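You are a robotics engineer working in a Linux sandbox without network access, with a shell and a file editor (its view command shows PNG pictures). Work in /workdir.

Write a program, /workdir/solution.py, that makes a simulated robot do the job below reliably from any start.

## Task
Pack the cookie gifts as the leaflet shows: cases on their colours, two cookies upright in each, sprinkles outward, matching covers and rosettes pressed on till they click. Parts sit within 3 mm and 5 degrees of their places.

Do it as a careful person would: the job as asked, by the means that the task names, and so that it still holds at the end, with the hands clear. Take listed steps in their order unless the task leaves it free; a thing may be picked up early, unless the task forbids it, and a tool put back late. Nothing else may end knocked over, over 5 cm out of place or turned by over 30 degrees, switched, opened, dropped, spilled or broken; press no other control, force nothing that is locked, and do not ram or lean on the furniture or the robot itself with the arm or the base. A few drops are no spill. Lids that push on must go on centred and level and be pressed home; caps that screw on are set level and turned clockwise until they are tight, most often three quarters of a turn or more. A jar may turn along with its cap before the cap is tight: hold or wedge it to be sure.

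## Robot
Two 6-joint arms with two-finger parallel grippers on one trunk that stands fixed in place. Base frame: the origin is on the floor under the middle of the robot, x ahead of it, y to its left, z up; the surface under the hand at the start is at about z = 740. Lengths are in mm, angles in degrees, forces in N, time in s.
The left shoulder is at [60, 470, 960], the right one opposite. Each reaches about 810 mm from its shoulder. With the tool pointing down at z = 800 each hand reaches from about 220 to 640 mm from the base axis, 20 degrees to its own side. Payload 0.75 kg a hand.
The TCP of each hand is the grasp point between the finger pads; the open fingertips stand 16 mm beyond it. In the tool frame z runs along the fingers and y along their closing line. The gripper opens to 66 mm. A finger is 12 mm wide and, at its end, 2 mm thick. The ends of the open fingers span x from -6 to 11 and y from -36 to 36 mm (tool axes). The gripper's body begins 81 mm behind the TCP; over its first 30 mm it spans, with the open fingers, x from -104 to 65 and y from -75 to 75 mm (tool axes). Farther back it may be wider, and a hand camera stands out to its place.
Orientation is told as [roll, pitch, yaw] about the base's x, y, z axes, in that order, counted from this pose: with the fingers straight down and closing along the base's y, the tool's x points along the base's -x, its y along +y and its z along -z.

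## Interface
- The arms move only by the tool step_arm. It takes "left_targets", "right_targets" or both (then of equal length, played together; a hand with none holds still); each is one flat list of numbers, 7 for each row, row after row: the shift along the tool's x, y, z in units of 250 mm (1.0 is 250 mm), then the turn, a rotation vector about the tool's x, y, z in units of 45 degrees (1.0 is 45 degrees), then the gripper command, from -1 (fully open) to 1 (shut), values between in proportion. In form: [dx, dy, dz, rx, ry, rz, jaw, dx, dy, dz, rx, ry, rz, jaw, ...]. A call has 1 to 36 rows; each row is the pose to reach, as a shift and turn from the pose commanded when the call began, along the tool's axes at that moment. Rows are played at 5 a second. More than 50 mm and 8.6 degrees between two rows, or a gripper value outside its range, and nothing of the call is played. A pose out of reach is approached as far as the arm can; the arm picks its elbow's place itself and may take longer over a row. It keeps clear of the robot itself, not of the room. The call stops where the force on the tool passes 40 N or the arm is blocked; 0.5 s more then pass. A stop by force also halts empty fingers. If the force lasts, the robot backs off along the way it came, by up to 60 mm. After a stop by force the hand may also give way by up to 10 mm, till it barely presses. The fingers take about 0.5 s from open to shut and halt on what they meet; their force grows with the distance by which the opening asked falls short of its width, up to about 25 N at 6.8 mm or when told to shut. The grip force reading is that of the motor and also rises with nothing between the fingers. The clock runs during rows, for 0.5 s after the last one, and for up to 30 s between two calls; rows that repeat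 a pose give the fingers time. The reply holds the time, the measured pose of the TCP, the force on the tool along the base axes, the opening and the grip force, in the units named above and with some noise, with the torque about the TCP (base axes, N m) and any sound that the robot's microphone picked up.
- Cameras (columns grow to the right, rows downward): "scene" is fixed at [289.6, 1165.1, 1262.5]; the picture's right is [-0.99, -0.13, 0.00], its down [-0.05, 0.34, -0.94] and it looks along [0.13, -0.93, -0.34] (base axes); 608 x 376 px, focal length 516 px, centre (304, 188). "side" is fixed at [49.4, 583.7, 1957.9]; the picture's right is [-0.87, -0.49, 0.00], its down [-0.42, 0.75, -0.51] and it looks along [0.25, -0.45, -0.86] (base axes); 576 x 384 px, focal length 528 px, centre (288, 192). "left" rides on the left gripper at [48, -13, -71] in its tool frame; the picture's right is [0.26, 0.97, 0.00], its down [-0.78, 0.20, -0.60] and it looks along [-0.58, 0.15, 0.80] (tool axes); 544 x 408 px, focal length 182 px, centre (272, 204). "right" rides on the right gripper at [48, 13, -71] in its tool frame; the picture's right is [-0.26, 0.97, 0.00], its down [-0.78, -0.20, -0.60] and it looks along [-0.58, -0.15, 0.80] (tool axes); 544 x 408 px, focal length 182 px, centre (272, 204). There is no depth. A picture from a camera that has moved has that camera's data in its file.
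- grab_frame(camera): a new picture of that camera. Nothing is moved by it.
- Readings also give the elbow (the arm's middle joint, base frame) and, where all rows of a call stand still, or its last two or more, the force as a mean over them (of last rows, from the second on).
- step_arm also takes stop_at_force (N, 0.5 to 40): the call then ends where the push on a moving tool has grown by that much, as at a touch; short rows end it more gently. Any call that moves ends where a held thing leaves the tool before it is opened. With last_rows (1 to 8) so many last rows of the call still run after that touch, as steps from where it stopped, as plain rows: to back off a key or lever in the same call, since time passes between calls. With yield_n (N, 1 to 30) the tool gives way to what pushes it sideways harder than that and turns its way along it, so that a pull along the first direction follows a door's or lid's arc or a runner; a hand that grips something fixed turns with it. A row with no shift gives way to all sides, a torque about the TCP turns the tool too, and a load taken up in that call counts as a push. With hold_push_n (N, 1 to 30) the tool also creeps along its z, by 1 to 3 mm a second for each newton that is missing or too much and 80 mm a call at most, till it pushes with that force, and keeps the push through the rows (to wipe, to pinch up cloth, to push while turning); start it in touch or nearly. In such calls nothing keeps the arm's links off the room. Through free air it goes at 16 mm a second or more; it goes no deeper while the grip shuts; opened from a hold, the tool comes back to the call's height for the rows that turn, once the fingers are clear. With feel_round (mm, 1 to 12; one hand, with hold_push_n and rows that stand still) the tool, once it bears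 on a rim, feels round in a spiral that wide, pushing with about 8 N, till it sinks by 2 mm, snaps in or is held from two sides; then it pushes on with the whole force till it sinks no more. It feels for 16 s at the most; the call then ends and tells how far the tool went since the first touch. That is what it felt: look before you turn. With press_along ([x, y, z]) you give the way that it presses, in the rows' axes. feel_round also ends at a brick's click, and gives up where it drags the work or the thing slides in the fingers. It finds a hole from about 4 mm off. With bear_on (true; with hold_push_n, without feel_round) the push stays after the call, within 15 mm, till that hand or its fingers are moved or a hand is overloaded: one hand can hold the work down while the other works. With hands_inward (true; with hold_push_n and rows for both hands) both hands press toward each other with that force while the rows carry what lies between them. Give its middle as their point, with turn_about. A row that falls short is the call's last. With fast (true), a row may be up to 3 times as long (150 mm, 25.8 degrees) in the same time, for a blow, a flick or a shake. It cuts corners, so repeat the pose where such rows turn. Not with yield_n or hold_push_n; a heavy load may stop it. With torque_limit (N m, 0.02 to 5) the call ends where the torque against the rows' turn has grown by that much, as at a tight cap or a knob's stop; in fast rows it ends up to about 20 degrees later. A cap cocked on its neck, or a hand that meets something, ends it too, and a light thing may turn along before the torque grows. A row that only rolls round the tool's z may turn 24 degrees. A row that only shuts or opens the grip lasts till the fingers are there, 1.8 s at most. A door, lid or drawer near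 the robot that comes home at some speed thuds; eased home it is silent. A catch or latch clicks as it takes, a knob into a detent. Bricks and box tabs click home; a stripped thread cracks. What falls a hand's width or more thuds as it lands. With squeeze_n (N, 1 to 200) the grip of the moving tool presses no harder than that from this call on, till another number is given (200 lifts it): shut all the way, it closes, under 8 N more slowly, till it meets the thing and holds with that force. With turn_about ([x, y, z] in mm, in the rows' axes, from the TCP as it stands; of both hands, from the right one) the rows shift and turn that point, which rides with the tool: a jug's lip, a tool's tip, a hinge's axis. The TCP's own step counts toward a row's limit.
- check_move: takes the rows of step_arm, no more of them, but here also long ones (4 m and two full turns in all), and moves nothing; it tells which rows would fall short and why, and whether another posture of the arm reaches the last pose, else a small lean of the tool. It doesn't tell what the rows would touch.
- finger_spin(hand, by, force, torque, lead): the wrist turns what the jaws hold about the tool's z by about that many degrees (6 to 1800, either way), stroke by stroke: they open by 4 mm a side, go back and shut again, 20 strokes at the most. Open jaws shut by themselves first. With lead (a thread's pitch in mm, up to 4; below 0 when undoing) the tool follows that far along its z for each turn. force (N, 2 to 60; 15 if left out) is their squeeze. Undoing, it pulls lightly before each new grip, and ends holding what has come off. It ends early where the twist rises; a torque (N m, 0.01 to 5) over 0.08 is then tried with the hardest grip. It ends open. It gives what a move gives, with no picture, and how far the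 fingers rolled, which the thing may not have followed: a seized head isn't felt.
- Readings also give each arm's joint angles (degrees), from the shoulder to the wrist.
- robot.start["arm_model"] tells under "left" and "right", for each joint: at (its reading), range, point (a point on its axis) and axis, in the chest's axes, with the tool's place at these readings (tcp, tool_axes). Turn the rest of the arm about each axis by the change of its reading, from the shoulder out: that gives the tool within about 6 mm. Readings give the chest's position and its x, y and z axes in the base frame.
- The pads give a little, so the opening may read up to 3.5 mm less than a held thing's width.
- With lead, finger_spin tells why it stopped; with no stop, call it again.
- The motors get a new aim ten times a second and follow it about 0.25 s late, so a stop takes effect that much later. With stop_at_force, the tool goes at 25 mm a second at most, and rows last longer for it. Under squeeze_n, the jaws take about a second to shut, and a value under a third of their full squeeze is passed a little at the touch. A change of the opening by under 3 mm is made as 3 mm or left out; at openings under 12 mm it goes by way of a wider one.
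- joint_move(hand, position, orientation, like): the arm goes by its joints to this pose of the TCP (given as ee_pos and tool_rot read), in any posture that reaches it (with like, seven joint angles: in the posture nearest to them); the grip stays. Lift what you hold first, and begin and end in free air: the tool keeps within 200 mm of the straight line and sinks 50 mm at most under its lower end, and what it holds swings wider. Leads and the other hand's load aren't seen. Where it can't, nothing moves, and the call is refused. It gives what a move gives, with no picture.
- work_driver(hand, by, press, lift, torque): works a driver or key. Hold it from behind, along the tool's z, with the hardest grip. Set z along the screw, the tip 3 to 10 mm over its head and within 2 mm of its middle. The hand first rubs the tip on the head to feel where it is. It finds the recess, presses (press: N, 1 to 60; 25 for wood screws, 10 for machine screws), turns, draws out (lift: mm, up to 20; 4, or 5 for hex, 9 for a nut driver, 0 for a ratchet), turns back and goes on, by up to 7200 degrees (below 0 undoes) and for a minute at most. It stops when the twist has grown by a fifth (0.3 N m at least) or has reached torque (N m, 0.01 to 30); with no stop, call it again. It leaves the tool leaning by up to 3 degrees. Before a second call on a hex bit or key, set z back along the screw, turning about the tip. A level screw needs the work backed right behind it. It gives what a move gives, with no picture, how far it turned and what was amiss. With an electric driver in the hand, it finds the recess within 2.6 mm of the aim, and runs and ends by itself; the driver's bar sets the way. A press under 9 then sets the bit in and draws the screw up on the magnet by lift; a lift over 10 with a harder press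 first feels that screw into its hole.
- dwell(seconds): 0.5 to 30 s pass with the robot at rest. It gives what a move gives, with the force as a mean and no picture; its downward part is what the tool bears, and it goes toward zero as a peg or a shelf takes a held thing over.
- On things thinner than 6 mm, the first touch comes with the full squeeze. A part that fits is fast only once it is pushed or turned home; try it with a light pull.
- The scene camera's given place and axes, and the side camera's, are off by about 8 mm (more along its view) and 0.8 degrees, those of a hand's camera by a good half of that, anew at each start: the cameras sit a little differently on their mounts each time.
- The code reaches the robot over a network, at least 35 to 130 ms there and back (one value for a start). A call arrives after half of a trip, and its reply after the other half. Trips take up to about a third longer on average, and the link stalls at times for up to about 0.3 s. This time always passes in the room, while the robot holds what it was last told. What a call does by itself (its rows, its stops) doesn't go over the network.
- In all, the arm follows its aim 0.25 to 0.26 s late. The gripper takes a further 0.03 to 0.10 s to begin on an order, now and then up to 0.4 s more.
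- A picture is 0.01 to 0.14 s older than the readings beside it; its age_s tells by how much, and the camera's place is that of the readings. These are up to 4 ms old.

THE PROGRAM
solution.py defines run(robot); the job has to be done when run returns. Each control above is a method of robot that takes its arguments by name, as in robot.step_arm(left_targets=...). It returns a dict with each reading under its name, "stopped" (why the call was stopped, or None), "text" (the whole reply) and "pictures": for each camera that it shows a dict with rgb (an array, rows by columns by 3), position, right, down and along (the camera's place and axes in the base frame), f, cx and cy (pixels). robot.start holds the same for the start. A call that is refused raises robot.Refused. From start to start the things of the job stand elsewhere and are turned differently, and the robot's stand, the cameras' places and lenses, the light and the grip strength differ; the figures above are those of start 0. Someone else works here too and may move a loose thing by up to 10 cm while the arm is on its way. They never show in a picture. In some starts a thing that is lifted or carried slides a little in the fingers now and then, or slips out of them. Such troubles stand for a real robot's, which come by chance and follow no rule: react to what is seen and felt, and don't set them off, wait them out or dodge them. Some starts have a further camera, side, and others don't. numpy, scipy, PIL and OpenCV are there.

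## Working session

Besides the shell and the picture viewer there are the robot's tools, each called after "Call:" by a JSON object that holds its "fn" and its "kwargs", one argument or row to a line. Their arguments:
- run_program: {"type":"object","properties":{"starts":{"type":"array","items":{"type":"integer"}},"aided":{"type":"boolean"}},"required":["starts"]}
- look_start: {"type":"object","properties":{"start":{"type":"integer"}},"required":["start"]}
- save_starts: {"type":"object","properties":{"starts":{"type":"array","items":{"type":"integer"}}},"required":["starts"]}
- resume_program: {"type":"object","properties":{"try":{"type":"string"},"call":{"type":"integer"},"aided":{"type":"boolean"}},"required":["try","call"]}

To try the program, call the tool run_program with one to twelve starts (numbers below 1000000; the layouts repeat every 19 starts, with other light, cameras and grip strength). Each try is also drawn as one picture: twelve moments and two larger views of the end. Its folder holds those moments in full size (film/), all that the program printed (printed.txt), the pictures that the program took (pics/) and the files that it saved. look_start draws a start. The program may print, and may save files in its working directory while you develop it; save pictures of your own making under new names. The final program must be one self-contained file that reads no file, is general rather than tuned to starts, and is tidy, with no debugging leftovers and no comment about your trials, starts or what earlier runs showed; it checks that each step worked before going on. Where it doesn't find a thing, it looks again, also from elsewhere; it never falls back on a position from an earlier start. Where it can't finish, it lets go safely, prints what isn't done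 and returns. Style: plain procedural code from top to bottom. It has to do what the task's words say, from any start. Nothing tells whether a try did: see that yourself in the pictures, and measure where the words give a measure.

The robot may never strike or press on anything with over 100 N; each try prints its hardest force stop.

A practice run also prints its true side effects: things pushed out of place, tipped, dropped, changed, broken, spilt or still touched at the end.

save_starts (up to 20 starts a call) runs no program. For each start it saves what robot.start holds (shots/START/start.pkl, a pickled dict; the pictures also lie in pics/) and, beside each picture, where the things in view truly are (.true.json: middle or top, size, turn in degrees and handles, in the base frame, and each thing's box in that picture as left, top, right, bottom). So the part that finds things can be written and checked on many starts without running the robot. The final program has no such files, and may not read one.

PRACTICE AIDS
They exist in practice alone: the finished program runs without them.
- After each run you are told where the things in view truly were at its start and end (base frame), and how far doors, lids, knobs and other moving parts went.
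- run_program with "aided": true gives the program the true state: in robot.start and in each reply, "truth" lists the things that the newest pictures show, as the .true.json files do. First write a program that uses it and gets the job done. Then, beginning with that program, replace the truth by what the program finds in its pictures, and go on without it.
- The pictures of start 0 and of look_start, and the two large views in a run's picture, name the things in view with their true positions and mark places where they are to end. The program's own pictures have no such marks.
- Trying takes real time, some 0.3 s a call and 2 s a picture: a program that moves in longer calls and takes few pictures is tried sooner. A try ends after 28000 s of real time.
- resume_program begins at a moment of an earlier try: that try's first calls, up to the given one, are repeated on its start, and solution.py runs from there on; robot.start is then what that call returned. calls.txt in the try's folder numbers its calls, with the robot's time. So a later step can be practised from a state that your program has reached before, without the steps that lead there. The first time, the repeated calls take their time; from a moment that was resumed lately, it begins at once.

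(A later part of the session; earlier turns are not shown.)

```bash
cd /workdir && cat src/e_search.py src/f_scene.py src/g_motion.py
```

```text
# ---------------------------------------------------------------- searching for things

def ramp(value, zero, one):
    return np.clip((value - zero) / (one - zero), 0, 1)


def colour_map(view, colour):
    """How much each pixel looks like this colour, from 0 to 1."""
    if "colours" not in view:
        r, g, b = cv2.split(cv2.GaussianBlur(view["image"], (0, 0), 0.6) + 4)
        hue = (g - b) / (abs(r - np.minimum(g, b)) + 2)
        rose = ramp(hue, 0.36, 0.22) * ramp(g / r, 0.92, 0.82) * ramp(r, 35, 55)
        view["colours"] = dict(
            white=ramp(np.minimum(b, g) / r, 0.7, 0.82) * ramp(g, 90, 140) * ramp(b / r, 1.2, 1.08),
            teal=ramp(g / r, 1.02, 1.15) * ramp(b / g, 1.08, 1.0),
            pink=rose * ramp(b / r, 0.3, 0.55), red=rose * ramp(b / r, 0.72, 0.45), rose=rose,
            wood=ramp(hue, 0.2, 0.33) * ramp(g / r, 0.92, 0.86),
            icing=ramp(g / r, 0.85, 0.91) * ramp(b / g, 0.95, 0.88) * ramp(g, 110, 150),
            gold=ramp(b / r, 0.46, 0.34) * ramp(g / r, 0.45, 0.6))
    return 1 - view["colours"][colour[4:]] if colour.startswith("not ") else view["colours"][colour]


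def plan_view(views, colour, z, corner, size, cell):
    """The colour map of a level plane, seen from above and averaged over the views."""
    total, weight = np.full(size[::-1], 0.003, np.float32), np.full(size[::-1], 0.01, np.float32)
    for view in views:
        plane = (inv(view_camera(view)) @ shift(*corner, z))[:3, [0, 1, 3]] * (cell, cell, 1)
        lens = np.array([[view["focal"], 0, view["centre"][0]], [0, view["focal"], view["centre"][1]], [0, 0, 1]])
        depth = plane[2, 0] * np.arange(size[0]) + plane[2, 1] * np.arange(size[1])[:, None] + plane[2, 2]
        value, clear = (cv2.warpPerspective(image, lens @ plane, size, flags=cv2.INTER_LINEAR | cv2.WARP_INVERSE_MAP)
                        for image in (colour_map(view, colour), 1 - finger_mask(view)))
        clear *= (depth > 20) * (250 / np.maximum(depth, 120)) ** 2
        total += value * clear
        weight += clear
    return total / weight


def likely_places(views, form, centre, half, z, count):
    """The level poses within centre +- half at which the shape's patches match best."""
    cell = 2.5
    margin = int(max(np.hypot(x, y) for _, _, x, y in form["patches"]) / cell) + 2
    inner = (2 * np.array(half) / cell).astype(int)
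    corner, size = np.subtract(centre, half) - margin * cell, tuple(int(n) for n in inner + 2 * margin)
    maps = {key: plan_view(views, key[0], z + key[1], corner, size, cell) for key in {p[:2] for p in form["patches"]}}
    yaws = np.arange(0, form["period"], min(7.5, 115 / margin))
    best, best_yaw = np.zeros(inner[::-1], np.float32), np.zeros(inner[::-1])
    for yaw in yaws:
        spots = np.round(carry(spin(z=yaw), [(*p[2:], 0) for p in form["patches"]]) / cell).astype(int) + margin
        score = sum(maps[p[:2]][j:j + inner[1], i:i + inner[0]] for p, (i, j, _) in zip(form["patches"], spots))
        best_yaw[score > best] = yaw
        best = np.maximum(best, score)
    places = []
    for _ in range(count):
        j, i = np.unravel_index(np.argmax(best), best.shape)
        places.append((best[j, i] / len(form["patches"]),
                       level(*(corner + (np.array([i, j]) + margin) * cell), z, best_yaw[j, i])))
        cv2.circle(best, (int(i), int(j)), 6, 0, -1)
    return places


def refine(views, thing, others, reach=6.0, spread=(8, 8, 4, 6, 6, 10)):
    """The thing's pose fitted to its edges, the share of them that fit, and how many were in view."""
    sightings = [(view, thing["shape"], blockers(view, others)) for view in views]
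    eyes = [inv(view_camera(view)) for view in views]
    depth = min(norm(carry(eye, thing["pose"][:3, 3])) for eye in eyes)
    radius = max(3.0, reach * views[0]["focal"] / depth)
    x, covariance, fits = adjust(sightings, lambda x: [eye @ nudged(thing, x) for eye in eyes],
                                 np.array(spread)[thing["free"]], np.geomspace(radius, 2.5, 5))
    fit, seen = fits.sum(0)
    return dict(pose=nudged(thing, x), share=fit / max(seen, 1), seen=seen, doubt=np.sqrt(np.diag(covariance)))


def colour_share(views, form, place, others):
    """How well the shape's patches that are in view show their colours, from 0 to 1."""
    values = []
    for view in views:
        points = carry(inv(view_camera(view)) @ place, [(x, y, z) for _, z, x, y in form["patches"]])
        clear = in_picture(view, points) & ~hidden(points, blockers(view, others))
        pixels = np.round(project(view, points)).astype(int)
        values += [colour_map(view, form["patches"][k][0])[pixels[k, 1], pixels[k, 0]] for k in np.flatnonzero(clear)]
    return float(np.sum(values) + 0.5) / (len(values) + 1)


# ---------------------------------------------------------------- the scene

THINGS = {}
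FLAT, ANY_WAY = [0, 1, 2, 5], [0, 1, 2, 3, 4, 5]    # the directions in which a fit may move a thing
LOOSE = ("case", "cover", "rosette")
LEAST_SCORE = {"stand": 1.1, "rack": 1.1, "case": 1.1, "cover": 1.1, "rosette": 1.1, "cookie": 1.0}


def add_thing(name, kind, form, place, colour=None, base=None):
    THINGS[name] = dict(name=name, kind=kind, colour=colour, shape=form, pose=place, base=base, free=FLAT, sure=True)
    return THINGS[name]


def of_kind(*kinds):
    return [t for t in THINGS.values() if t["kind"] in kinds]


def family(thing):
    """The thing and all that sits in it or on it."""
    return [thing] + [u for t in THINGS.values() if t["base"] == thing["name"] for u in family(t)]


def others(*things):
    return [t for t in THINGS.values() if t["kind"] != "board" and all(t["name"] != u["name"] for u in things)]


def load_of(hand):
    return next((t for t in THINGS.values() if "held" in t and t["hand"] == hand), None)


def relocate(thing, place):
    change = place @ inv(thing["pose"])
    for member in family(thing):
        member["pose"] = twist(untwist(change @ member["pose"]))


def assembly(thing):
    """One shape for the thing's whole family."""
    parts = [(t["shape"], inv(thing["pose"]) @ t["pose"]) for t in family(thing)]
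    form = dict(thing["shape"], patches=[], points=np.concatenate([carry(T, f["points"]) for f, T in parts]),
                contrast=np.concatenate([f["contrast"] for f, _ in parts]),
                solids=np.concatenate([f["solids"] @ inv(T) for f, T in parts]))
    for key in ("along", "inward"):
        form[key] = np.concatenate([f[key] @ T[:3, :3].T for f, T in parts])
    for k, (part, T) in enumerate(parts):
        for colour, z, x, y in part["patches"]:
            spot = carry(T, (x, y, z))
            spots_above = [carry(inv(U), spot) for _, U in parts[k + 1:]]
            if not any(np.all(abs(s[:2]) < f["high"][:2] + 2) for s, (f, _) in zip(spots_above, parts[k + 1:])):
                form["patches"].append((colour, round(spot[2]), *spot[:2]))
    return form


def footprint(thing, place):
    return carry(place, box(*(2 * thing["shape"]["high"][:2]), 0, 0))


def on_board(thing, place, margin=0.0):
    spots = carry(inv(THINGS["board"]["pose"]), footprint(thing, place))[:, :2]
    return bool(np.all(abs(spots) < np.array(BOARD_SIZE) / 2 - margin))


def resting(thing, place):
    """The ways (pose, free directions) in which a thing may lie there: flat, or tipped over the board's edge."""
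    flat, board = level(*place[:2, 3], BOARD_Z, yaw_of(place)), THINGS["board"]["pose"]
    local = carry(inv(board), flat[:3, 3])[:2]
    axis = np.argmax(abs(local) - np.array(BOARD_SIZE) / 2)
    beyond, outward = abs(local[axis]) - BOARD_SIZE[axis] / 2, board[:3, axis] * np.sign(local[axis])
    if beyond < -8 or thing["kind"] not in LOOSE:
        return [(flat, FLAT)]
    extent = max((footprint(thing, flat) - flat[:3, 3]) @ outward) if thing["kind"] != "rosette" else 15.0
    hinge = shift(*(flat[:3, 3] - beyond * outward))
    angle = np.degrees(np.arctan2(BOARD_Z - TABLE_Z, max(extent + beyond, 15)))
    ways = [(flat, FLAT)] * int(beyond < 8)
    ways += [(hinge @ pose(turn=np.cross((0, 0, angle), outward)) @ inv(hinge) @ flat, ANY_WAY)] * int(beyond < extent + 6)
    return ways + [(shift(z=TABLE_Z - BOARD_Z) @ flat, ANY_WAY)] * int(beyond > extent - 6)


def best_fit(views, thing, starts, **how):
    """The best of the fits that begin at these (pose, free directions), scored by edges and colours together."""
    form, rest, fits = assembly(thing), others(*family(thing)), [dict(score=0)]
    for start, free in starts:
        fit = refine(views, dict(shape=form, pose=start, free=free), rest, **how)
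        fit.update(free=free, colour=colour_share(views, form, fit["pose"], rest))
        fit["score"] = (fit["share"] + fit["colour"]) * min(1, fit["seen"] / (20 * len(views))) ** 0.5
        fits.append(fit)
    return max(fits, key=lambda f: f["score"])


def candidates(views, thing, centre, half, count):
    """Where near the centre the thing may lie; not where something else is known to be."""
    known = [t for t in others(*family(thing)) if t["sure"] and "held" not in t]
    places = [place for _, place in likely_places(views, assembly(thing), centre, half, BOARD_Z, count + 8)
              if distance_to(carry(place, [(0, 0, 8)]), known) > 10][:count]
    turns = (0, 15, 30) if thing["kind"] == "rosette" else (0,)
    return [way for place in places for turn in turns for way in resting(thing, place @ spin(z=turn))]


def accept(thing, fit):
    """Takes over a fit, if it is convincing; the thing's frame stays turned as it was, as far as it can."""
    say('fit', thing['name'], *((untwist(inv(thing['pose'])@fit['pose']@spin(z=wrap(yaw_of(fit["pose"]) - yaw_of(thing["pose"]),thing['shape']['period'])-yaw_of(fit["pose"]) + yaw_of(thing["pose"]))).round(1), 'share %.2f col %.2f n %d'%(fit['share'],fit['colour'],fit['seen'])) if 'pose' in fit else ()), '' if fit["score"] >= LEAST_SCORE[thing["kind"]] else 'BAD')  #dbg
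    if fit["score"] < LEAST_SCORE[thing["kind"]]:
        return False
    turned = yaw_of(fit["pose"]) - yaw_of(thing["pose"])
    relocate(thing, fit["pose"] @ spin(z=wrap(turned, thing["shape"]["period"]) - turned))
    thing.update(free=fit["free"], sure=True)
    return True


def root_of(thing):
    return root_of(THINGS[thing["base"]]) if thing["base"] else thing


def locate(views, thing, half=14):
    """Finds a thing that stands on the table, at most half away from where it was."""
    near = candidates(views, thing, thing["pose"][:2, 3], (half, half), 2 if half < 30 else 4)
    return accept(thing, best_fit(views, thing, [(thing["pose"], thing["free"])] + near))


def locate_part(views, thing):
    """Finds any thing near where it was: a cookie by its rack, a gift by itself, as it has play in the stand."""
    root = root_of(thing)
    if root is thing or root["kind"] != "stand":
        return locate(views, root)
    case = next(t for t in of_kind("case") if any(u is thing for u in family(t)))
    before = case["pose"]
    near = likely_places(views, assembly(case), before[:2, 3], (9, 9), before[2, 3], 1)[0][1]
    if not accept(case, best_fit(views, case, [(before, FLAT), (near, FLAT)], reach=4)):
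        return locate(views, root)
    moved = shift(*(case["pose"] - before)[:3, 3])
    relocate(case, inv(moved) @ case["pose"])
    relocate(root, moved @ root["pose"])
    return True


def sprinkles_side(view, cookie):
    """Above zero where more pink specks show on the cookie's +y side than on the other."""
    r, g, b = cv2.split(view["image"])
    specks = ramp((b - g) / (r + 20), -0.03, 0.06) * ramp(r, 50, 90)
    counts = []
    for side in (1, -1):
        grid = np.stack(np.meshgrid(np.arange(-20, 21, 0.5), side * np.arange(3.5, 7, 0.5), (34, 40, 46)), -1)
        points = carry(inv(view_camera(view)) @ cookie["pose"], grid.reshape(-1, 3))
        counts.append(sample(specks, project(view, points)[None]).mean())
    say('sprinkles', np.round(counts,3))  #dbg
    return counts[0] - counts[1]


# ---------------------------------------------------------------- moving clear of things

HIGH_Z = 880.0                                      # an empty hand at this height passes over everything


def box_points(low, high, spacing):
    """Points on the surface of a box."""
    axes = [np.linspace(a, b, int((b - a) / spacing) + 2) for a, b in zip(low, high)]
    points = np.stack(np.meshgrid(*axes), -1).reshape(-1, 3)
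    return points[np.any((points == low) | (points == high), 1)]


def finger_points(width):
    depths = np.array([0, 4, 8, 13, 19, 26, 34, 44, 56, 70, 83])[:, None, None] / 83
    rings = FINGER_HULL[:4] * (1 - depths) + FINGER_HULL[4:8] * depths
    points = np.concatenate([rings, (rings + rings[:, [1, 3, 0, 2]]) / 2]).reshape(-1, 3) + (0, width / 2, 0)
    return np.concatenate([points, points * (1, -1, 1)])


HAND_BODY = np.concatenate([box_points((-104, -75, -111), (65, 75, -81), 18),
                            box_points((30, -35, -100), (68, 35, -58), 18),
                            box_points((-104, -75, -200), (75, 75, -112), 40)])


def bulk(thing):
    return box_points(thing["shape"]["low"], thing["shape"]["high"], 12)


def distance_to(points, things):
    """How near the points come to any of the things."""
    least = 1000.0
    for thing in things:
        local = carry(inv(thing["pose"]), points)
        local = local[norm(local - np.clip(local, thing["shape"]["low"], thing["shape"]["high"])) < 50]
        if len(local):
            solids = thing["shape"]["solids"]
            least = min(least, (solids[..., :3] @ local.T + solids[..., 3:]).max(1).min())
    return least


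def room_for_body(T):
    """How far the gripper's body stays from the board, the things and the leaflet behind the board."""
    points = carry(T, HAND_BODY)
    x, y, z = carry(inv(THINGS["board"]["pose"]), points).T
    leaflet = np.maximum(BOARD_SIZE[0] / 2 + 60 + 0.45 * z - x, abs(y) - 260)
    return min(z.min(), leaflet.min(), distance_to(points, others()))


def room_for_hand(T, width, obstacles):
    return min(distance_to(carry(T, finger_points(width)), obstacles), room_for_body(T) - 8)


def leaning(x, y, z, yaw, lean=0.0, toward=0.0):
    """A tool pose whose fingers point down and by lean toward the given bearing."""
    return pose((x, y, z), carry(spin(z=toward), (0, -lean, 0))) @ spin(z=yaw) @ DOWN


def raised(hand, T, z):
    """The pose at no less than this height, drawn toward the shoulder as far as the arm's reach demands."""
    T = shift(z=max(z - T[2, 3], 0)) @ T
    d = wrist_of(T) - SHOULDER[hand]
    excess = norm(d[:2]) - np.sqrt(REACH ** 2 - d[2] ** 2)
    return shift(*(-max(excess, 0) * unit(d[:2]))) @ T


def park(hand):
    load = load_of(hand)
    travel(hand, leaning(260, SIDE[hand] * 490, 860 if load else 1000, 0), load)


def passes(hand, goals, load):
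    """Whether hand and load clear everything between the first of these poses and the last."""
    points = np.concatenate([finger_points(ARM[hand]["width"]), carry(load["held"], bulk(load))])
    start, end = (inverse(hand, T) - ARM[hand]["offset"] for T in goals)
    for q in [start] + path_to(hand, start, end, 15):
        T = forward(hand, q + ARM[hand]["offset"])
        spots = carry(T, points)
        if spots[:, 2].min() < BOARD_Z + 12 or distance_to(spots, others(load)) < 12 or room_for_body(T) < 15:
            return False
    return True


def travel(hand, goal, load=None):
    """Moves to a pose over everything, once the other hand is away. A load is carried as low as may be."""
    other = HANDS[1 - HANDS.index(hand)]
    if SIDE[other] * tool_pose(other)[1, 3] < 400 and SIDE[hand] * goal[1, 3] < 400:
        park(other)
    ends = tool_pose(hand), goal
    far, turned = apart(*ends)
    if far < 25 and turned < 15:
        return move(hand, goal, stride=12)
    z = HIGH_Z
    if load:
        z = next((z for z in np.arange(min(T[2, 3] for T in ends), 940, 10)
                  if passes(hand, [raised(hand, T, z) for T in ends], load)), 940)
    return move(hand, *[raised(hand, T, z) for T in ends if T[2, 3] < z - 2], goal, stride=28 if load else 38)


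# ---------------------------------------------------------------- choosing how to take a thing

# The height of the fingertips over a thing's underside, the opening on the way there, and its width.
GRIP_Z = {"case": 10.5, "cookie": 39.0, "cover": 20.0, "rosette": 6.0, "stand": 13.0}
OPENING = {"case": 66.0, "cookie": 20.0, "cover": 66.0, "rosette": 52.0, "stand": 38.0}
WIDTH = {"case": 50.8, "cookie": 8.3, "cover": 51.2, "rosette": 34.0, "stand": 18.5}
STEP_BACK = 55.0                                    # from a grasp to where the hand looks at it


def grasp_at(z, turn, lean, roll=0.0, x=0.0, y=0.0):
    """The tool in a thing's frame: turned about the vertical, leaning about its closing line, rolled across it."""
    rise = 6.5 * abs(np.sin(np.radians(lean))) + 22 * abs(np.sin(np.radians(roll)))
    return shift(x, y, z + rise) @ spin(z=turn) @ spin(x=roll) @ spin(y=lean) @ DOWN @ inv(TIPS)


def true_grasps(kind):
    """Grasps with the pads flat on the thing, and what each costs."""
    turns = range(0, 360, 45 if kind == "rosette" else 180)
    return [(abs(lean), grasp_at(GRIP_Z[kind], turn, lean)) for turn in turns for lean in range(-28, 29, 4)]


def rough_grasps(kind):
    """Grasps that reach farther; the thing turns to the pads as they close."""
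    if kind == "rosette":
        return [(abs(lean), grasp_at(GRIP_Z[kind], turn, lean))
                for turn in range(0, 360, 15) for lean in range(-44, 45, 4)]
    low, most = (5, 8) if kind == "case" else (16, 26)
    return [(abs(lean) + 1.2 * abs(skew) + 2 * abs(roll) + 0.5 * abs(x),
             grasp_at(low, turn + skew, lean, roll, x, 0.08 * roll * np.cos(np.radians(turn))))
            for turn in (0, 180) for skew in (0, -9, 9, -18, 18) for roll in (0, -8, 8, -14, 14, -20, 20, -26, 26)
            for x in (0, -14, 14) for lean in range(-48, 49, 6) if abs(roll) <= most and abs(skew) + abs(roll) < 27]


def effort(hand, T):
    """What it costs to work at a pose and a step back from it: the straighter the arm, the less exact it is."""
    if not (reachable(hand, T) and reachable(hand, T @ shift(z=-STEP_BACK))):
        return np.inf
    return 0.6 * max(norm(wrist_of(T) - SHOULDER[hand]) - 560, 0)


def plan_placing(thing, place, targets):
    """The cheapest way (cost, hand, grasp, target) to take a thing from a place straight to one of the targets."""
    ways = []
    for hand in HANDS:
        for cost, grasp in true_grasps(thing["kind"]):
            cost += effort(hand, place @ grasp)
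            for target in targets if cost < np.inf else ():
                roll = inverse(hand, place @ grasp)[5] - inverse(hand, target @ grasp)[5]
                ways.append((cost + effort(hand, target @ grasp) + 0.02 * abs(roll), hand, grasp, target))
    obstacles = [t for t in others(thing) if t["name"] != thing["base"]]
    for cost, hand, grasp, target in sorted((w for w in ways if w[0] < np.inf), key=lambda w: w[0])[:80]:
        if room_for_hand(place @ grasp, OPENING[thing["kind"]], obstacles) > 3 and room_for_body(target @ grasp) > 6:
            return cost, hand, grasp, target
    return np.inf, None, None, None


def free_spots(thing, keep_clear):
    """Level poses on the board with some room around them, and how much; the nearest first."""
    board, around, spots = THINGS["board"]["pose"], others(thing) + keep_clear, []
    for x, y in itertools.product(np.arange(-125, 60, 15), np.arange(-400, 401, 20)):
        spot = carry(board, (x, y, 0))
        spots.append((norm(spot[:2] - thing["pose"][:2, 3]) + 0.5 * x, tuple(spot)))
    for _, spot in sorted(spots):
        if distance_to(np.add([spot], (0, 0, 8)), around) > 30:
            for turn in (0,) if thing["kind"] == "rosette" else (0, 30, -30, 60, -60, 90):
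                place = level(*spot, yaw_of(thing["pose"]) + turn)
                if on_board(thing, place, 3):
                    yield place, distance_to(carry(place, bulk(thing)), around)


def squared(thing, held):
    """The thing's pose in the tool's frame once it has turned and moved to lie flat between the pads."""
    middle = carry(held, (0, 0, GRIP_Z[thing["kind"]]))
    turn = np.cross(held[:3, 1], (0, np.sign(held[1, 1]), 0)) * (thing["kind"] != "rosette")
    return pose(middle * (1, 0, 1), unit(turn) * np.degrees(np.arcsin(norm(turn)))) @ shift(*-middle) @ held


def plan_fetching(thing, targets, keep_clear):
    """A way (hand, grasp, spot) to take a thing to a free spot from which it can go straight to a target."""
    opening, ways = OPENING[thing["kind"]], []
    for hand in HANDS:
        costs = [(cost + effort(hand, thing["pose"] @ grasp), grasp) for cost, grasp in rough_grasps(thing["kind"])]
        grasps = (way for way in sorted(costs, key=lambda way: way[0])
                  if way[0] < np.inf and room_for_hand(thing["pose"] @ way[1], opening, others(thing)) > 2)
        ways += [(cost, hand, grasp) for cost, grasp in itertools.islice(grasps, 4)]
    ways.sort(key=lambda way: way[0])
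    spots = list(free_spots(thing, keep_clear))
    for limit, gap in ((20, 26), (35, 20), (50, 12), (1000, 12)):
        for spot in (place for place, room in spots if room > gap):
            for cost, hand, grasp in ways:
                T = spot @ inv(squared(thing, inv(grasp)))
                if cost - ways[0][0] + effort(hand, T) < limit and room_for_hand(T, opening, others(thing)) > 5:
                    if not targets or plan_placing(thing, spot, targets)[0] < limit + 10:
                        return hand, grasp, spot
                    break
    raise Trouble(f"there is no way to fetch the {thing['name']}")
```

```bash
cd /workdir && cat src/h_survey.py src/i_handling.py
```

```text
# ---------------------------------------------------------------- looking for things

# Where the left hand looks from: position, yaw, lean and the way it leans. The right hand mirrors it.
SURVEY = ((430, 200, 990, 60, 10, 0), (330, 330, 1000, 0, -10, 0), (540, 420, 1000, 0, 12, 0),
          (440, 120, 1010, 0, 3, -40), (540, 100, 960, -85, 20, -40), (400, 60, 980, -120, 5, -50))


def survey(lift=0.0):
    """Views of the whole table from both hands."""
    views = []
    for hand in HANDS:
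        s = SIDE[hand]
        if load_of(hand):
            continue
        set_jaw(hand, OPEN)
        for x, y, z, yaw, lean, toward in SURVEY:
            travel(hand, raised(hand, leaning(x, s * y, z + lift, s * yaw, lean, s * toward), 0))
            views.append(look(hand))
    return views


def calibrate(views):
    """Calibrates cameras, arms and colours on the fingers and the board."""
    own = {hand: [view for view in views if view["hand"] == hand] for hand in HANDS}
    for hand in HANDS:
        calibrate_mount(hand, own[hand][-1])
    board = add_thing("board", "board", board_shape(), level(450, 20, BOARD_Z, 0))
    for radii in ((90, 90, 60, 60, 40, 40, 25, 15), (15, 8, 4, 2.5)):
        calibrate_arms(views, [board], radii, (40, 80, 0.01, 0, 0, 2))
    for hand in HANDS:
        gain = BOARD_COLOUR / np.median([board_colour(view, board) for view in own[hand]], 0)
        ARM[hand]["gain"] = ARM[hand]["gain"] * gain
        for view in own[hand]:
            view["image"] *= gain.astype(np.float32)


def fit_anywhere(views, thing):
    return best_fit(views, thing, candidates(views, thing, THINGS["board"]["pose"][:2, 3], (260, 560), 3))


def find_anywhere(views, *things):
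    """Finds things on the whole table. Of two that look alike, the one that fits better is placed first."""
    for thing in things:
        thing["sure"] = False
    for thing in sorted(things, key=lambda t: -fit_anywhere(views, t)["score"]) if len(things) > 1 else things:
        accept(thing, fit_anywhere(views, thing))
    return all(thing["sure"] for thing in things)


def find_all(views):
    """Finds all things of the job; for what does not show, the hands look again from other heights."""
    lifts = [-60, 40]

    def find(kind, *entries):
        things = [add_thing(name, kind, form, np.eye(4), colour) for name, form, colour in entries]
        while not find_anywhere(views, *things):
            if not lifts:
                raise Trouble(f"a {kind} is not to be found")
            views.extend(survey(lifts.pop(0)))
        return things[0]

    find("stand", ("stand", stand_shape(), None))
    racks = [find("rack", (f"rack {k}", rack_shape(), None)) for k in (1, 2)]
    find("case", *((colour + " case", case_shape(colour), colour) for colour in COLOURS))
    calibrate_arms(views, list(THINGS.values()), (8, 5, 3, 2.5, 2.5), (10, 10, 0.01, 3, 3, 5))
    for k, (rack, seat) in enumerate(itertools.product(racks, RACK_SEATS)):
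        facing = rack["pose"] @ spin(z=180 * (rack["pose"][0, 1] > 0))
        add_thing(f"cookie {k + 1}", "cookie", cookie_shape(), facing @ seat, base=rack["name"])
    find("cover", *((colour + " cover", cover_shape(colour), colour) for colour in COLOURS))
    for k in (1, 2, 3):
        find("rosette", (f"rosette {k}", rosette_shape(), None))


def look_over(spot, height, yaw):
    """A view of a spot from the nearer free hand, well above it."""
    hand = min(HANDS, key=lambda h: (bool(load_of(h)), -SIDE[h] * spot[1]))
    toward = np.degrees(np.arctan2(*(spot[:2] - SHOULDER[hand][:2])[::-1]))
    travel(hand, raised(hand, leaning(*spot[:2], BOARD_Z + height, toward + yaw, 5, toward), 0))
    return look(hand)


def search(thing, views=()):
    """Looks for a thing that is not where it was: nearby first, then over the whole table."""
    views = list(views)
    if views and locate(views, thing, 130):
        return
    spot = thing["pose"][:3, 3]
    if locate([look_over(spot, 190, yaw) for yaw in (-50, 50)], thing, 170):
        return
    if not find_anywhere(survey(), thing) and not find_anywhere(survey(-60), thing):
        raise Trouble(f"the {thing['name']} is not to be found")


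# ---------------------------------------------------------------- taking and placing things

COOKIE_JAW = 6.9                                    # holds a cookie with a quarter of the force that breaks it
# Heights over its seat: a held thing clears the gifts beside it, and it is about to touch the seat's rim.
CLEAR_Z = {"case": 40.0, "cookie": 64.0, "cover": 64.0, "rosette": 40.0}
ENTRY_Z = {"case": 12.0, "cookie": 25.0, "cover": 12.0, "rosette": 9.0}
RELEASE = {"case": 66.0, "cookie": 14.0, "cover": 66.0, "rosette": 46.0, "stand": 38.0}
LEAST_WIDTH = {"case": 39.0, "cookie": 7.4, "cover": 41.0, "rosette": 27.0, "stand": 14.0}
PADS_GIVE = 1.4


def approach(hand, thing, grasp):
    """Brings the open fingers round a thing, looking at it on the way."""
    planned = thing["pose"]
    if thing["kind"] == "cookie":
        set_jaw(hand, 0)                            # the gripper counts its steps from here
    set_jaw(hand, OPENING[thing["kind"]])
    travel(hand, planned @ grasp @ shift(z=-STEP_BACK))
    for back in (26, 0):
        view = look(hand)
        if not locate_part([view], thing):
            search(root_of(thing), [view])
        far, turned = apart(planned, thing["pose"])
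        if far > 12 or turned > 25:
            raise Trouble(f"the {thing['name']} has moved")
        if thing["kind"] == "cookie" and sprinkles_side(view, thing) < -0.03:
            thing["pose"] = thing["pose"] @ spin(z=180)
            raise Trouble(f"the {thing['name']} faces the other way")
        goal = thing["pose"] @ grasp @ shift(z=-back)
        if back:
            move(hand, goal, stride=12)
        else:
            e = settle(hand, goal, TIPS[:3, 3], 1.0)
            say('at grasp', e)  #dbg


def close_on(hand, thing):
    set_jaw(hand, COOKIE_JAW if thing["kind"] == "cookie" else 0)
    say('closed', ARM[hand]['width'], ARM[hand]['grip'])  #dbg
    if not holds(hand, thing):
        raise Trouble(f"the fingers missed the {thing['name']}")


def holds(hand, thing):
    return LEAST_WIDTH[thing["kind"]] < ARM[hand]["width"] < WIDTH[thing["kind"]] + 4


def squeezed(thing, width):
    """The thing's shape in the grip: cases and covers give across their width."""
    form = thing["shape"]
    if thing["kind"] not in ("case", "cover"):
        return form
    by_lip = thing["kind"] == "case" and width < CASE_LIP[1]
    scale = min((width + PADS_GIVE) / (CASE_LIP[1] if by_lip else WIDTH[thing["kind"]]), 1)
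    return dict(form, points=form["points"] * (1, scale, 1), solids=form["solids"] / (1, scale, 1, 1))


def find_held(hand, thing):
    """Looks at how the thing sits in the fingers, where it can only slide and swing. Returns the view."""
    if not holds(hand, thing):
        raise Trouble(f"the {thing['name']} is no longer in the fingers")
    view = look(hand)
    thing["pose"] = view_tool(view) @ squared(thing, thing["held"])
    spread = {"rosette": (3, 1.5, 3, 0.2, 0.7, 0.7), "cookie": (3, 0.2, 3, 0.15, 0.01, 0.2)}.get(
        thing["kind"], (3, 0.3, 3, 0.15, 4, 0.4))
    starts = [(shift(z=-slid) @ thing["pose"], ANY_WAY) for slid in (0, 4)]
    fit = best_fit([view], dict(thing, shape=squeezed(thing, ARM[hand]["width"])), starts, reach=4, spread=spread)
    say('held', untwist(inv(thing['pose'])@fit['pose']).round(1), 'share %.2f col %.2f n %d'%(fit['share'],fit['colour'],fit['seen']), 'w', ARM[hand]['width'])  #dbg
    thing.update(pose=fit["pose"], held=inv(view_tool(view)) @ fit["pose"])
    return view


def pick(hand, thing, grasp):
    approach(hand, thing, grasp)
    close_on(hand, thing)
    ROBOT["heard"] = ""
    thing.update(held=squared(thing, inv(tool_pose(hand)) @ thing["pose"]), base=None, hand=hand)
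    move(hand, raised(hand, tool_pose(hand), tool_pose(hand)[2, 3] + 30), stride=8)
    find_held(hand, thing)


def let_go(hand, thing, opening):
    """Opens the fingers, draws them back and returns a view of the thing."""
    if thing["kind"] not in ("case", "cookie"):
        relax(hand)
    relocate(thing, tool_pose(hand) @ thing.pop("held"))
    set_jaw(hand, opening)
    move(hand, tool_pose(hand) @ shift(z=-STEP_BACK), stride=12)
    return look(hand)


def set_down(hand, thing, spot):
    travel(hand, shift(z=18) @ spot @ inv(thing["held"]), thing)
    find_held(hand, thing)
    move(hand, shift(z=-0.5) @ spot @ inv(thing["held"]), stride=5, free=False)
    view = let_go(hand, thing, RELEASE[thing["kind"]])
    thing.update(pose=level(*thing["pose"][:2, 3], BOARD_Z, yaw_of(thing["pose"])), free=FLAT)
    if not locate([view], thing):
        search(thing, [view])


def fetch(thing, targets, keep_clear):
    hand, grasp, spot = plan_fetching(thing, targets, keep_clear)
    say('FETCH', thing['name'], hand, 'lean %.0f' % (180 - tilt_of(grasp)), spot[:2, 3], round(yaw_of(spot)))  #dbg
    pick(hand, thing, grasp)
    set_down(hand, thing, spot)


def lookouts(hand, thing, base, seat):
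    """Tool poses beside and over the seat; first those from which the held thing hides the least of the base."""
    target, view, ways = base["pose"] @ seat, look(hand), []
    form = assembly(base)
    near = norm(form["points"][:, :2] - seat[:2, 3]) < 60
    for x, y in itertools.product((0, -25, 25, -50, 50), (0, -60, 60)):
        place = target @ shift(x, y, CLEAR_Z[thing["kind"]])
        T = place @ inv(thing["held"])
        if reachable(hand, T) and room_for_body(T) > 8 and distance_to(carry(place, bulk(thing)), others(thing)) > 7:
            view["q"] = inverse(hand, T) - ARM[hand]["offset"]
            solids = blockers(view, others(thing, *family(base)) + [dict(thing, pose=place)])
            seen = near[outline(view, form, inv(view_camera(view)) @ base["pose"], solids)[0]].sum()
            ways.append((0.3 * np.hypot(x, y) + effort(hand, T @ shift(z=STEP_BACK / 2)) - seen, len(ways), T))
    say('lookouts', len(ways), [round(-w[0]) for w in sorted(ways)[:3] if w[0] < 1e9])  #dbg
    return [T for _, _, T in sorted(ways)]


def off_seat(hand, thing, base, seat):
    """How the held thing lies from its seat, both seen in one picture."""
    view = find_held(hand, thing)
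    fitted = THINGS[base["base"]] if base["kind"] == "cover" else base
    before = untwist(inv(base["pose"] @ seat) @ thing["pose"]).round(1)  #dbg
    accept(fitted, best_fit([view], fitted, [(fitted["pose"], FLAT)], reach=2, spread=(0.3, 0.3, 0.3, 0, 0, 0.15)))
    say('  OFF', before, untwist(inv(base["pose"] @ seat) @ thing["pose"]).round(1)); truth(thing, base)  #dbg
    return untwist(inv(base["pose"] @ seat) @ thing["pose"])


def line_up(hand, thing, base, seat):
    """Holds the thing just over the rim of its seat."""
    for _ in range(4):
        goal = shift(z=ENTRY_Z[thing["kind"]]) @ base["pose"] @ seat @ inv(thing["held"])
        e = settle(hand, goal, thing["held"][:3, 3])
        say('settled', e)  #dbg
        off = off_seat(hand, thing, base, seat)
        if norm(off[:2]) < 0.7 and abs(off[5]) < 1.2 and abs(off[4]) < 2:
            return


def clicked():
    return "click" in ROBOT["heard"] or "snap" in ROBOT["heard"]


def press_home(hand, goal):
    """Presses straight down, ever harder, until the catch clicks."""
    move(hand, goal, stride=4, free=False)
    aim = inverse(hand, ARM[hand]["aim"])
    levers = np.degrees(numeric_jacobian(lambda q: forward(hand, q)[2:3, 3], ARM[hand]["q"])[1][0]) / 1000
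    for force in range(4, 29, 4):
        if clicked() or (force > 8 and tool_pose(hand)[2, 3] > goal[2, 3] + 6):
            break
        r = play(hand, [aim - SOFTNESS * levers * (force - 2), aim - SOFTNESS * levers * force])
        say('press', force, r[hand + '_ft_force'], (tool_pose(hand)[:3, 3] - goal[:3, 3]).round(1), ROBOT['heard'])  #dbg
    return clicked()


def lower(hand, thing, base, seat):
    """Lowers the held thing into its seat. Tells whether it went in."""
    kind = thing["kind"]
    goal = base["pose"] @ seat @ inv(thing["held"])
    move(hand, shift(z=CLEAR_Z[kind]) @ goal, shift(z=ENTRY_Z[kind] + 8) @ goal, stride=15)
    line_up(hand, thing, base, seat)
    goal = shift(*(base["pose"] @ seat - tool_pose(hand) @ thing["held"])[:3, 3]) @ tool_pose(hand)
    if kind in ("cover", "rosette"):
        return press_home(hand, goal)
    move(hand, shift(z=-0.5) @ goal, stride=4, free=False)
    off = off_seat(hand, thing, base, seat)
    return off[2] < 8 if kind == "cookie" else off[2] < 4 and abs(off[4]) < 3


def leave_seated(hand, thing, base, seat):
    """Lets go of a thing in its seat, and checks that it stays there."""
    view = let_go(hand, thing, RELEASE[thing["kind"]])
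    thing.update(pose=base["pose"] @ seat, base=base["name"], free=FLAT)
    fit = best_fit([view], thing, [(thing["pose"], ANY_WAY)], reach=4, spread=(3, 3, 3, 4, 4, 4))
    off = untwist(inv(thing["pose"]) @ fit.get("pose", np.eye(4)))
    say('PLACED', thing['name'], off.round(1), 'share %.2f col %.2f n %d'%(fit['share'],fit['colour'],fit['seen'])); truth(thing, base)  #dbg
    locate_part([view], thing)


def insert(hand, thing, base, seat):
    """Brings the held thing to its seat, with a few tries from different sides."""
    planned = base["pose"]
    for lookout in lookouts(hand, thing, base, seat)[:4]:
        travel(hand, lookout, thing)
        view = find_held(hand, thing)
        if not locate_part([view], base):
            search(root_of(base), [view])
        elif apart(planned, base["pose"])[0] < 25:
            if lower(hand, thing, base, seat):
                return leave_seated(hand, thing, base, seat)
            say('NOT HOME'); truth(thing, base)  #dbg
            move(hand, shift(z=CLEAR_Z[thing["kind"]]) @ tool_pose(hand), stride=8, free=False)
        if apart(planned, base["pose"])[0] >= 25:
            raise Trouble(f"the {base['name']} has moved")
    raise Trouble(f"the {thing['name']} does not go into its place")


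def deliver(thing, base, seats):
    """Brings a thing to one of the seats on its base, by way of a free spot if it lies awkwardly."""
    if not thing["sure"]:
        search(thing)
    targets = [base["pose"] @ seat for seat in seats]
    cost, hand, grasp, target = plan_placing(thing, thing["pose"], targets)
    if thing["kind"] in LOOSE and (cost > 45 or thing["free"] != FLAT):
        fetch(thing, targets, [])
        cost, hand, grasp, target = plan_placing(thing, thing["pose"], targets)
    if hand is None:
        raise Trouble(f"the {thing['name']} is out of reach")
    say('DELIVER', thing['name'], hand, 'lean %.0f cost %.0f' % (180 - tilt_of(grasp), cost))  #dbg
    seat = inv(base["pose"]) @ target
    pick(hand, thing, grasp)
    insert(hand, thing, base, seat)


def put_away(hand, thing):
    """Frees the hand of what it holds: a cookie goes back into a rack, anything else onto a free spot."""
    if thing["kind"] == "cookie":
        seats = [(rack, seat @ spin(z=turn)) for rack in of_kind("rack") for seat in RACK_SEATS for turn in (0, 180)
                 if all(apart(rack["pose"] @ seat, t["pose"])[0] > 10 for t in family(rack)[1:])]
        rack, seat = min(seats, key=lambda s: effort(hand, s[0]["pose"] @ s[1] @ inv(thing["held"])))
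        return insert(hand, thing, rack, seat)
    for spot, room in free_spots(thing, []):
        T = spot @ inv(thing["held"])
        if room > 15 and effort(hand, T) < 20 and room_for_hand(T, OPENING[thing["kind"]], others(thing)) > 5:
            return set_down(hand, thing, spot)
    raise Trouble(f"there is no room for the {thing['name']}")


def recover():
    """Gets both hands empty and up after a step went wrong."""
    for hand in HANDS:
        thing = load_of(hand)
        if thing and thing["kind"] == "stand":
            let_go(hand, thing, OPEN if of_kind("case")[0]["base"] else RELEASE["stand"])
        elif thing and holds(hand, thing):
            put_away(hand, thing)
        elif thing:
            thing.update(pose=tool_pose(hand) @ thing.pop("held"), sure=False)
            say('DROPPED', thing['name'], thing['pose'][:3, 3])  #dbg
        if tool_pose(hand)[2, 3] < HIGH_Z - 5:
            set_jaw(hand, max(ARM[hand]["jaw"], OPENING["cookie"]) if ARM[hand]["width"] < 20 else OPEN)
            move(hand, raised(hand, tool_pose(hand), HIGH_Z), stride=15)
```

```bash
cd /workdir && cat src/j_task.py dev/rec.py dev/mkres.py dev/x7.py dev/ed.py dev/sf.py sy.sh; ls runs dev tmp | head -150
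```

```text
# ---------------------------------------------------------------- drawing the stand within reach of both hands

def crowding(route, thing):
    """By how much the stand, along this route, comes nearer to a thing than is safe."""
    body = box_points((-145, -42, 5), (145, 42, 15), 24)
    safe = min(18, distance_to(carry(route[0], body), [thing]) - 3)
    return max(safe - distance_to(np.concatenate([carry(T, body) for T in route]), [thing]), 0)


def in_the_way(route):
    return [t for t in of_kind(*LOOSE) if not t["base"] and crowding(route, t) > 0]


def stand_route(goal, slack):
    """Poses along which the stand slides to the goal (x, y, yaw), past the racks and past as much else as may be."""
    stand, routes = THINGS["stand"], []
    start = np.r_[stand["pose"][:2, 3], yaw_of(stand["pose"])]
    end = np.r_[goal[:2], start[2] + wrap(goal[2] - start[2])]
    if norm((end - start)[:2]) < slack[0] and abs(end[2] - start[2]) < slack[1]:
        return []
    for along, aside, turned in itertools.product((0, 0.5, 1), (0, -45, 45, -90, 90), (0, 0.5, 1)):
        corner = start + (end - start) * (along, 0, turned) + (0, aside, 0)
        legs = [np.linspace(a, b, int(norm((b - a) * (1, 1, 2.5)) / 15) + 2)
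                for a, b in ((start, corner), (corner, end))]
        route = [level(x, y, BOARD_Z, yaw) for x, y, yaw in np.concatenate([legs[0], legs[1][1:]])]
        cost = len(route) + 10 * sum(crowding(route, t) for t in of_kind("rack"))
        routes.append((cost + 15 * len(in_the_way(route)), len(routes), route))
    return min(routes)[2]


def handles():
    """Where the stand can be held, as (thing, grasp): by a wall between its empty pockets, else by a gift."""
    stand = THINGS["stand"]
    gifts = [t for t in family(stand) if t["kind"] == "cover"] or [t for t in family(stand) if t["kind"] == "case"]
    if gifts:
        return [(gift, grasp) for gift in gifts for _, grasp in true_grasps(gift["kind"])]
    return [(stand, grasp_at(GRIP_Z["stand"], turn, lean, x=x))
            for x, turn, lean in itertools.product((-46, 46), (-90, 90), range(-30, 31, 5))]


def slide_stand(route):
    """Slides the stand along the route, as far as one hand can."""
    stand, ways = THINGS["stand"], []
    for hand, (handle, grasp) in itertools.product(HANDS, handles()):
        hold = inv(stand["pose"]) @ handle["pose"] @ grasp
        costs = np.array([effort(hand, T @ hold) for T in route] + [np.inf])
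        count = int(np.argmax(costs > 18))
        cost = 180 - tilt_of(grasp) + 0.2 * abs(hold[0, 3]) + costs[:count].max(initial=0) - 100 * count
        ways.append((cost, len(ways), hand, handle, grasp, hold, count))
    for _, _, hand, handle, grasp, hold, count in sorted(ways):
        if count > 1 and all(room_for_body(T @ hold) > 8 for T in route[:count]):
            say('SLIDE', hand, handle['name'], 'lean %.0f' % (180 - tilt_of(grasp)), count, len(route))  #dbg
            approach(hand, handle, grasp)
            close_on(hand, handle)
            stand.update(held=inv(tool_pose(hand)) @ stand["pose"], hand=hand)
            path = [shift(z=stand["pose"][2, 3] - BOARD_Z - 2) @ T @ inv(stand["held"]) for T in route[1:count]]
            move(hand, *path, stride=20, free=False)
            lag = untwist(inv(tool_pose(hand)) @ path[-1])  #dbg
            r = move(hand, shift(*(path[-1] - tool_pose(hand))[:2, 3]) @ path[-1], stride=20, free=False)
            say('lag', lag.round(1))  #dbg
            say('slid', r[hand + '_ft_force'], untwist(inv(route[count - 1]) @ tool_pose(hand) @ stand['held']).round(1)); truth(handle, stand)  #dbg
            view = let_go(hand, stand, RELEASE[handle["kind"]])
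            relocate(stand, level(*stand["pose"][:2, 3], BOARD_Z, yaw_of(stand["pose"])))
            return locate([view], stand) or search(stand, [view])
    raise Trouble("the stand is out of reach")


def move_stand(goal, slack):
    """Slides the stand to within slack (mm, degrees) of the goal, after taking aside what lies in its way."""
    for _ in range(12):
        route = stand_route(goal, slack)
        if not route:
            return
        blocking = in_the_way(route)
        say('ROUTE', len(route), [t['name'] for t in blocking])  #dbg
        if blocking:
            thing = min(blocking, key=lambda t: t["pose"][0, 3])
            targets = [route[-1] @ seat for seat in case_seats(thing["colour"])] if thing["kind"] == "case" else []
            fetch(thing, targets, [dict(THINGS["stand"], pose=T) for T in route])
        else:
            slide_stand(route)
    raise Trouble("the stand does not come along")


def bring_stand():
    """Draws the stand to the middle of the board's front, where both hands reach all pockets."""
    yaw = yaw_of(THINGS["stand"]["pose"])
    move_stand(np.array([THINGS["board"]["pose"][0, 3] - BOARD_SIZE[0] / 2 + 50, 0, yaw + wrap(90 - yaw, 180)]), (22, 9))


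# ---------------------------------------------------------------- the job

def case_seats(colour):
    return [shift(POCKET_X[colour], 0, POCKET_FLOOR) @ spin(z=turn) for turn in (0, 180)]


def put_case(colour):
    deliver(THINGS[colour + " case"], THINGS["stand"], case_seats(colour))


def put_cookie(colour):
    """Takes the cookie that is easiest to reach to an empty slot, its sprinkles toward the case's wall."""
    case = THINGS[colour + " case"]
    seats = [spin(z=turn) @ shift(0, SLOT_Y, SLOT_FLOOR) for turn in (0, 180)]
    seats = [s for s in seats if all(apart(case["pose"] @ s, t["pose"])[0] > 10 for t in family(case))]
    targets = [case["pose"] @ seat for seat in seats]
    spare = [t for t in of_kind("cookie") if root_of(t)["kind"] != "stand"]

    def cost(cookie):
        left = len(family(root_of(cookie))) if colour == "red" else 0
        return plan_placing(cookie, cookie["pose"], targets)[0] - 30 * left

    deliver(min(spare, key=cost), case, seats)


def put_cover(colour):
    deliver(THINGS[colour + " cover"], THINGS[colour + " case"], [pose((0, 0, CASE_LEDGE), (0, 0, t)) for t in (0, 180)])


def put_rosette(colour):
    cover = THINGS[colour + " cover"]
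    seats = [pose((0, 0, COVER_TOP), (0, 0, turn)) for turn in range(0, 360, 45)]
    targets = [cover["pose"] @ seat for seat in seats]
    spare = [t for t in of_kind("rosette") if not t["base"]]
    deliver(min(spare, key=lambda t: plan_placing(t, t["pose"], targets)[0]), cover, seats)


def persist(step, *arguments):
    """Carries out a step, with new tries when it goes wrong. Tells whether it got done."""
    for attempt in range(6):
        try:
            if attempt:
                recover()
            step(*arguments)
            return True
        except (Trouble, ROBOT["link"].Refused) as trouble:
            reason = trouble
            say('TROUBLE', trouble, ROBOT['heard']); print(trouble)  #dbg
    print("Gave up:", reason)
    return False


def pack(put, colour):
    bring_stand()
    put(colour)


def work(first=0, last=99):  #dbg
    stand = THINGS["stand"]
    WORK.setdefault('home', np.r_[stand["pose"][:2, 3], yaw_of(stand["pose"])])
    colours = ["pink", "teal", "red"]
    for k, (put, colour) in list(enumerate(itertools.product((put_case, put_cookie, put_cookie, put_cover, put_rosette), colours)))[first:last]:
        say('=====', k, put.__name__, colour); snap(k)  #dbg
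        if not persist(pack, put, colour):
            return
    if last > 15:
        say('===== 15'); snap(15)
        persist(move_stand, WORK['home'], (30, 18))


WORK = {}


def run(robot):
    start_arms(robot)
    views = survey()
    calibrate(views)
    find_all(views)
    work()
    for hand in HANDS:
        park(hand)


# ======== development wrapper
import pickle as _pk, copy as _cp, time as _tm, builtins as _bi, traceback as _tb
_LOG=[]; _SNAP={}; _TXT=[]
def say(*a): _TXT.append('[%d] '%len(_LOG)+' '.join(str(x) for x in a))
class _Rec:
    def __init__(s,r): s._r=r; s.start=r.start; s.Refused=r.Refused
    def __getattr__(s,n):
        def f(**kw):
            try: r=getattr(s._r,n)(**kw)
            except s.Refused as e:
                _LOG.append((n,kw,{'refused':str(e)})); raise
            d={k:v for k,v in r.items() if k!='pictures'}; d['pictures']={c:{k:v for k,v in p.items() if k!='rgb'} for c,p in r.get('pictures',{}).items()}
            _LOG.append((n,kw,d))
            if 'truth' in r: ROBOT['truth']=r['truth']
            return r
        return f
def snap(tag):
    _SNAP[len(_LOG)]=(tag,_pk.dumps({k:globals()[k] for k in STATE_NAMES if k in globals()}))
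STATE_NAMES=['ARM','THINGS','WORK']
_main=run; _FITS=[]; _look=look; _best=best_fit
def look(h): v=_look(h); v['n']=len(_LOG); v['width']=ARM[h]['width']; return v
def best_fit(views,thing,starts,**k):
    f=_best(views,thing,starts,**k); v=views[-1]
    if len(views)==1 and 'pose' in f: _FITS.append(dict(n=v['n'],name=thing['name'],kind=thing['kind'],colour=thing['colour'],held='held' in thing,base=thing['base'],pose=f['pose'],start=thing['pose'],score=f['score'],
        view=dict(hand=v['hand'],q=v['q'],width=v['width'],camera=view_camera(v),tool=view_tool(v),gain=ARM[v['hand']]['gain']),things={t['name']:(t['pose'],t['base']) for t in THINGS.values()}))
    return f
def reshape(t): t['shape']=globals()[t['kind']+'_shape'](*([t['colour']] if t['colour'] else []))
def run(robot):
    np.set_printoptions(precision=2,suppress=True,linewidth=200)
    ROBOT['truth']=robot.start.get('truth')
    try: _main(_Rec(robot))
    except Exception: print(_tb.format_exc()[-900:])
    finally:
        st={k:v for k,v in robot.start.items() if k!='pictures'}; st['pictures']={c:{k:v for k,v in p.items() if k!='rgb'} for c,p in robot.start.get('pictures',{}).items()}
        _pk.dump(dict(start=st,log=_LOG,snap=_SNAP,fits=_FITS),open('log.pkl','wb')); open('say.txt','w').write('\n'.join(_TXT)+'\n')
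def truth(thing, base):
    if not ROBOT.get('truth'): return
    def one(t):
        ts=[u for u in ROBOT['truth'] if t['kind'] in u['name'].split()[-1] and (t['colour'] or '') in u['name']]
        return min(ts,key=lambda u:norm(np.array(u['centre'][:2])-t['pose'][:2,3])) if ts else None
    a,b=one(thing),one(base)
    if a and b: say('     true', carry(inv(level(*b['centre'],b['yaw'])),a['centre']).round(1), 'yaw %.1f tilt %s'%(wrap(a['yaw']-b['yaw'],180),a['tilt']))
import sys,pickle,base64,zlib
D=pickle.load(open(f'/workdir/runs/{sys.argv[1]}/log.pkl','rb')); base=len(open(f'/workdir/runs/{sys.argv[1]}/calls.txt').read().strip().split('\n'))-len(D['log'])
print({k+base:v[0] for k,v in D['snap'].items()})
if len(sys.argv)>2:
    b=base64.b64encode(zlib.compress(D['snap'][int(sys.argv[2])-base][1])).decode()
    open('/workdir/dev/state.py','w').write(f'''
def resume(robot):
    import pickle,base64,zlib
    ROBOT['link']=robot
    for k,v in pickle.loads(zlib.decompress(base64.b64decode("{b}"))).items(): globals()[k].update(v)
    if 'reshape' in globals():
        for t in THINGS.values(): reshape(t); t['pose']=twist(untwist(t['pose']))
''')
def run(robot):
    resume(robot); WORK['home']=np.array([483,-22,-91.])
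    t=THINGS['rosette 3']
    for k in range(2):
        try: approach('left',t,grasp_at(16,90,0)); break
        except Trouble as e: print(e)
    for z in (14,12,10,8,6):
        settle('left',t['pose']@grasp_at(z,90,0),TIPS[:3,3]); set_jaw('left',0); v=look('left')
        f=best_fit([v],t,[(t['pose'],ANY_WAY)],reach=4,spread=(3,3,3,1,1,2))
        print(z,'tips',carry(inv(t['pose'])@tool_pose('left'),TIPS[:3,3]),carry(inv(f['pose'])@tool_pose('left'),TIPS[:3,3]),ARM['left']['width']); set_jaw('left',52)
    work(14,16)
    for h in HANDS: park(h)
def sub(p,*pairs):
    p='/workdir/src/'+[f for f in __import__('os').listdir('/workdir/src') if f.startswith(p)][0]; s=open(p).read()
    for a,b in zip(pairs[::2],pairs[1::2]):
        assert s.count(a)==1,(p,a,s.count(a)); s=s.replace(a,b)
    open(p,'w').write(s)
def cut(p,a,b,new):
    p='/workdir/src/'+[f for f in __import__('os').listdir('/workdir/src') if f.startswith(p)][0]
    s=open(p).read(); i=s.index(a); j=s.index(b,i) if b else len(s); open(p,'w').write(s[:i]+new+s[j:])
# python dev/sf.py RUN scale x0,y0,x1,y1 cols ids...
exec(open('/workdir/dev/bundle2.py').read())
_a=sys.argv[1:]; ids=[int(x) for x in _a[4:]]; fs=load(_a[0],keep=lambda f:f['n'] in ids)
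show([list({f['name']:f for f in fs if f['n']==n}.values()) for n in ids],float(_a[1]),[int(x) for x in _a[2].split(',')],int(_a[3]))
#!/bin/bash
# sy.sh run [from] [to]
sed -n "${2:-1},${3:-9999}p" /workdir/runs/$1/say.txt | sed 's/  */ /g;s/\[ /[/g;s/ \]/]/g;s/ None//;s/ \[\]$//;s/\.0,/,/g;s/\.0\]/]/g' | cut -c1-${W:-170}
dev:
base.py
bundle.py
bundle2.py
calls.py
collect.py
e1.py
e2.py
e3.py
e4.py
ed.py
grips.py
kin.py
mkres.py
mont.py
pm.py
rec.py
replay.py
sf.py
state.py
vis0.py
x1.py
x2.py
x3.py
x4.py
x5.py
x6.py
x7.py
x8.py
xlib.py

runs:
002_start0
003_start0
004_start0
004_start1
004_start7
005_start0
006_start0
006_start1
006_start2
006_start3
006_start4
006_start5
006_start6
006_start7
006_start8
006_start9
007_start6
008_start6
009_start6
010_start6
011_start0
011_start6
011_start8
012_start6
013_start0
014_start6
014_start8
015_start11
015_start8
016_start8
017_start8
018_start8
019_start8
020_start8
021_start8
022_start19
022_start20
022_start21
022_start22
022_start23
022_start24
022_start29
022_start30

tmp:
X0.pkl
a.png
am.py
b.png
b1.py
b2.py
b3.py
ba.py
c.png
c1.py
c2.py
c3.py
c4.py
cal2.pkl
cams.pkl
cams2.pkl
col.py
e.py
fba.py
fing.py
fits_014_start6.pkl
fits_014_start8.pkl
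fr.pkl
fr.py
fr2.py
fr3.py
h1.py
j1.py
lay.py
o1.txt
o2.txt
pr.py
ro.pkl
ro.py
ro2.py
scene0.pkl
scene1.pkl
scene2.pkl
scene3.pkl
scene4.pkl
scene5.pkl
scene6.pkl
scene7.pkl
scene8.pkl
scene9.pkl
t.py
t1.py
t2.py
t3.py
t4.py
t5.py
t6.py
t7.py
v1.py
```

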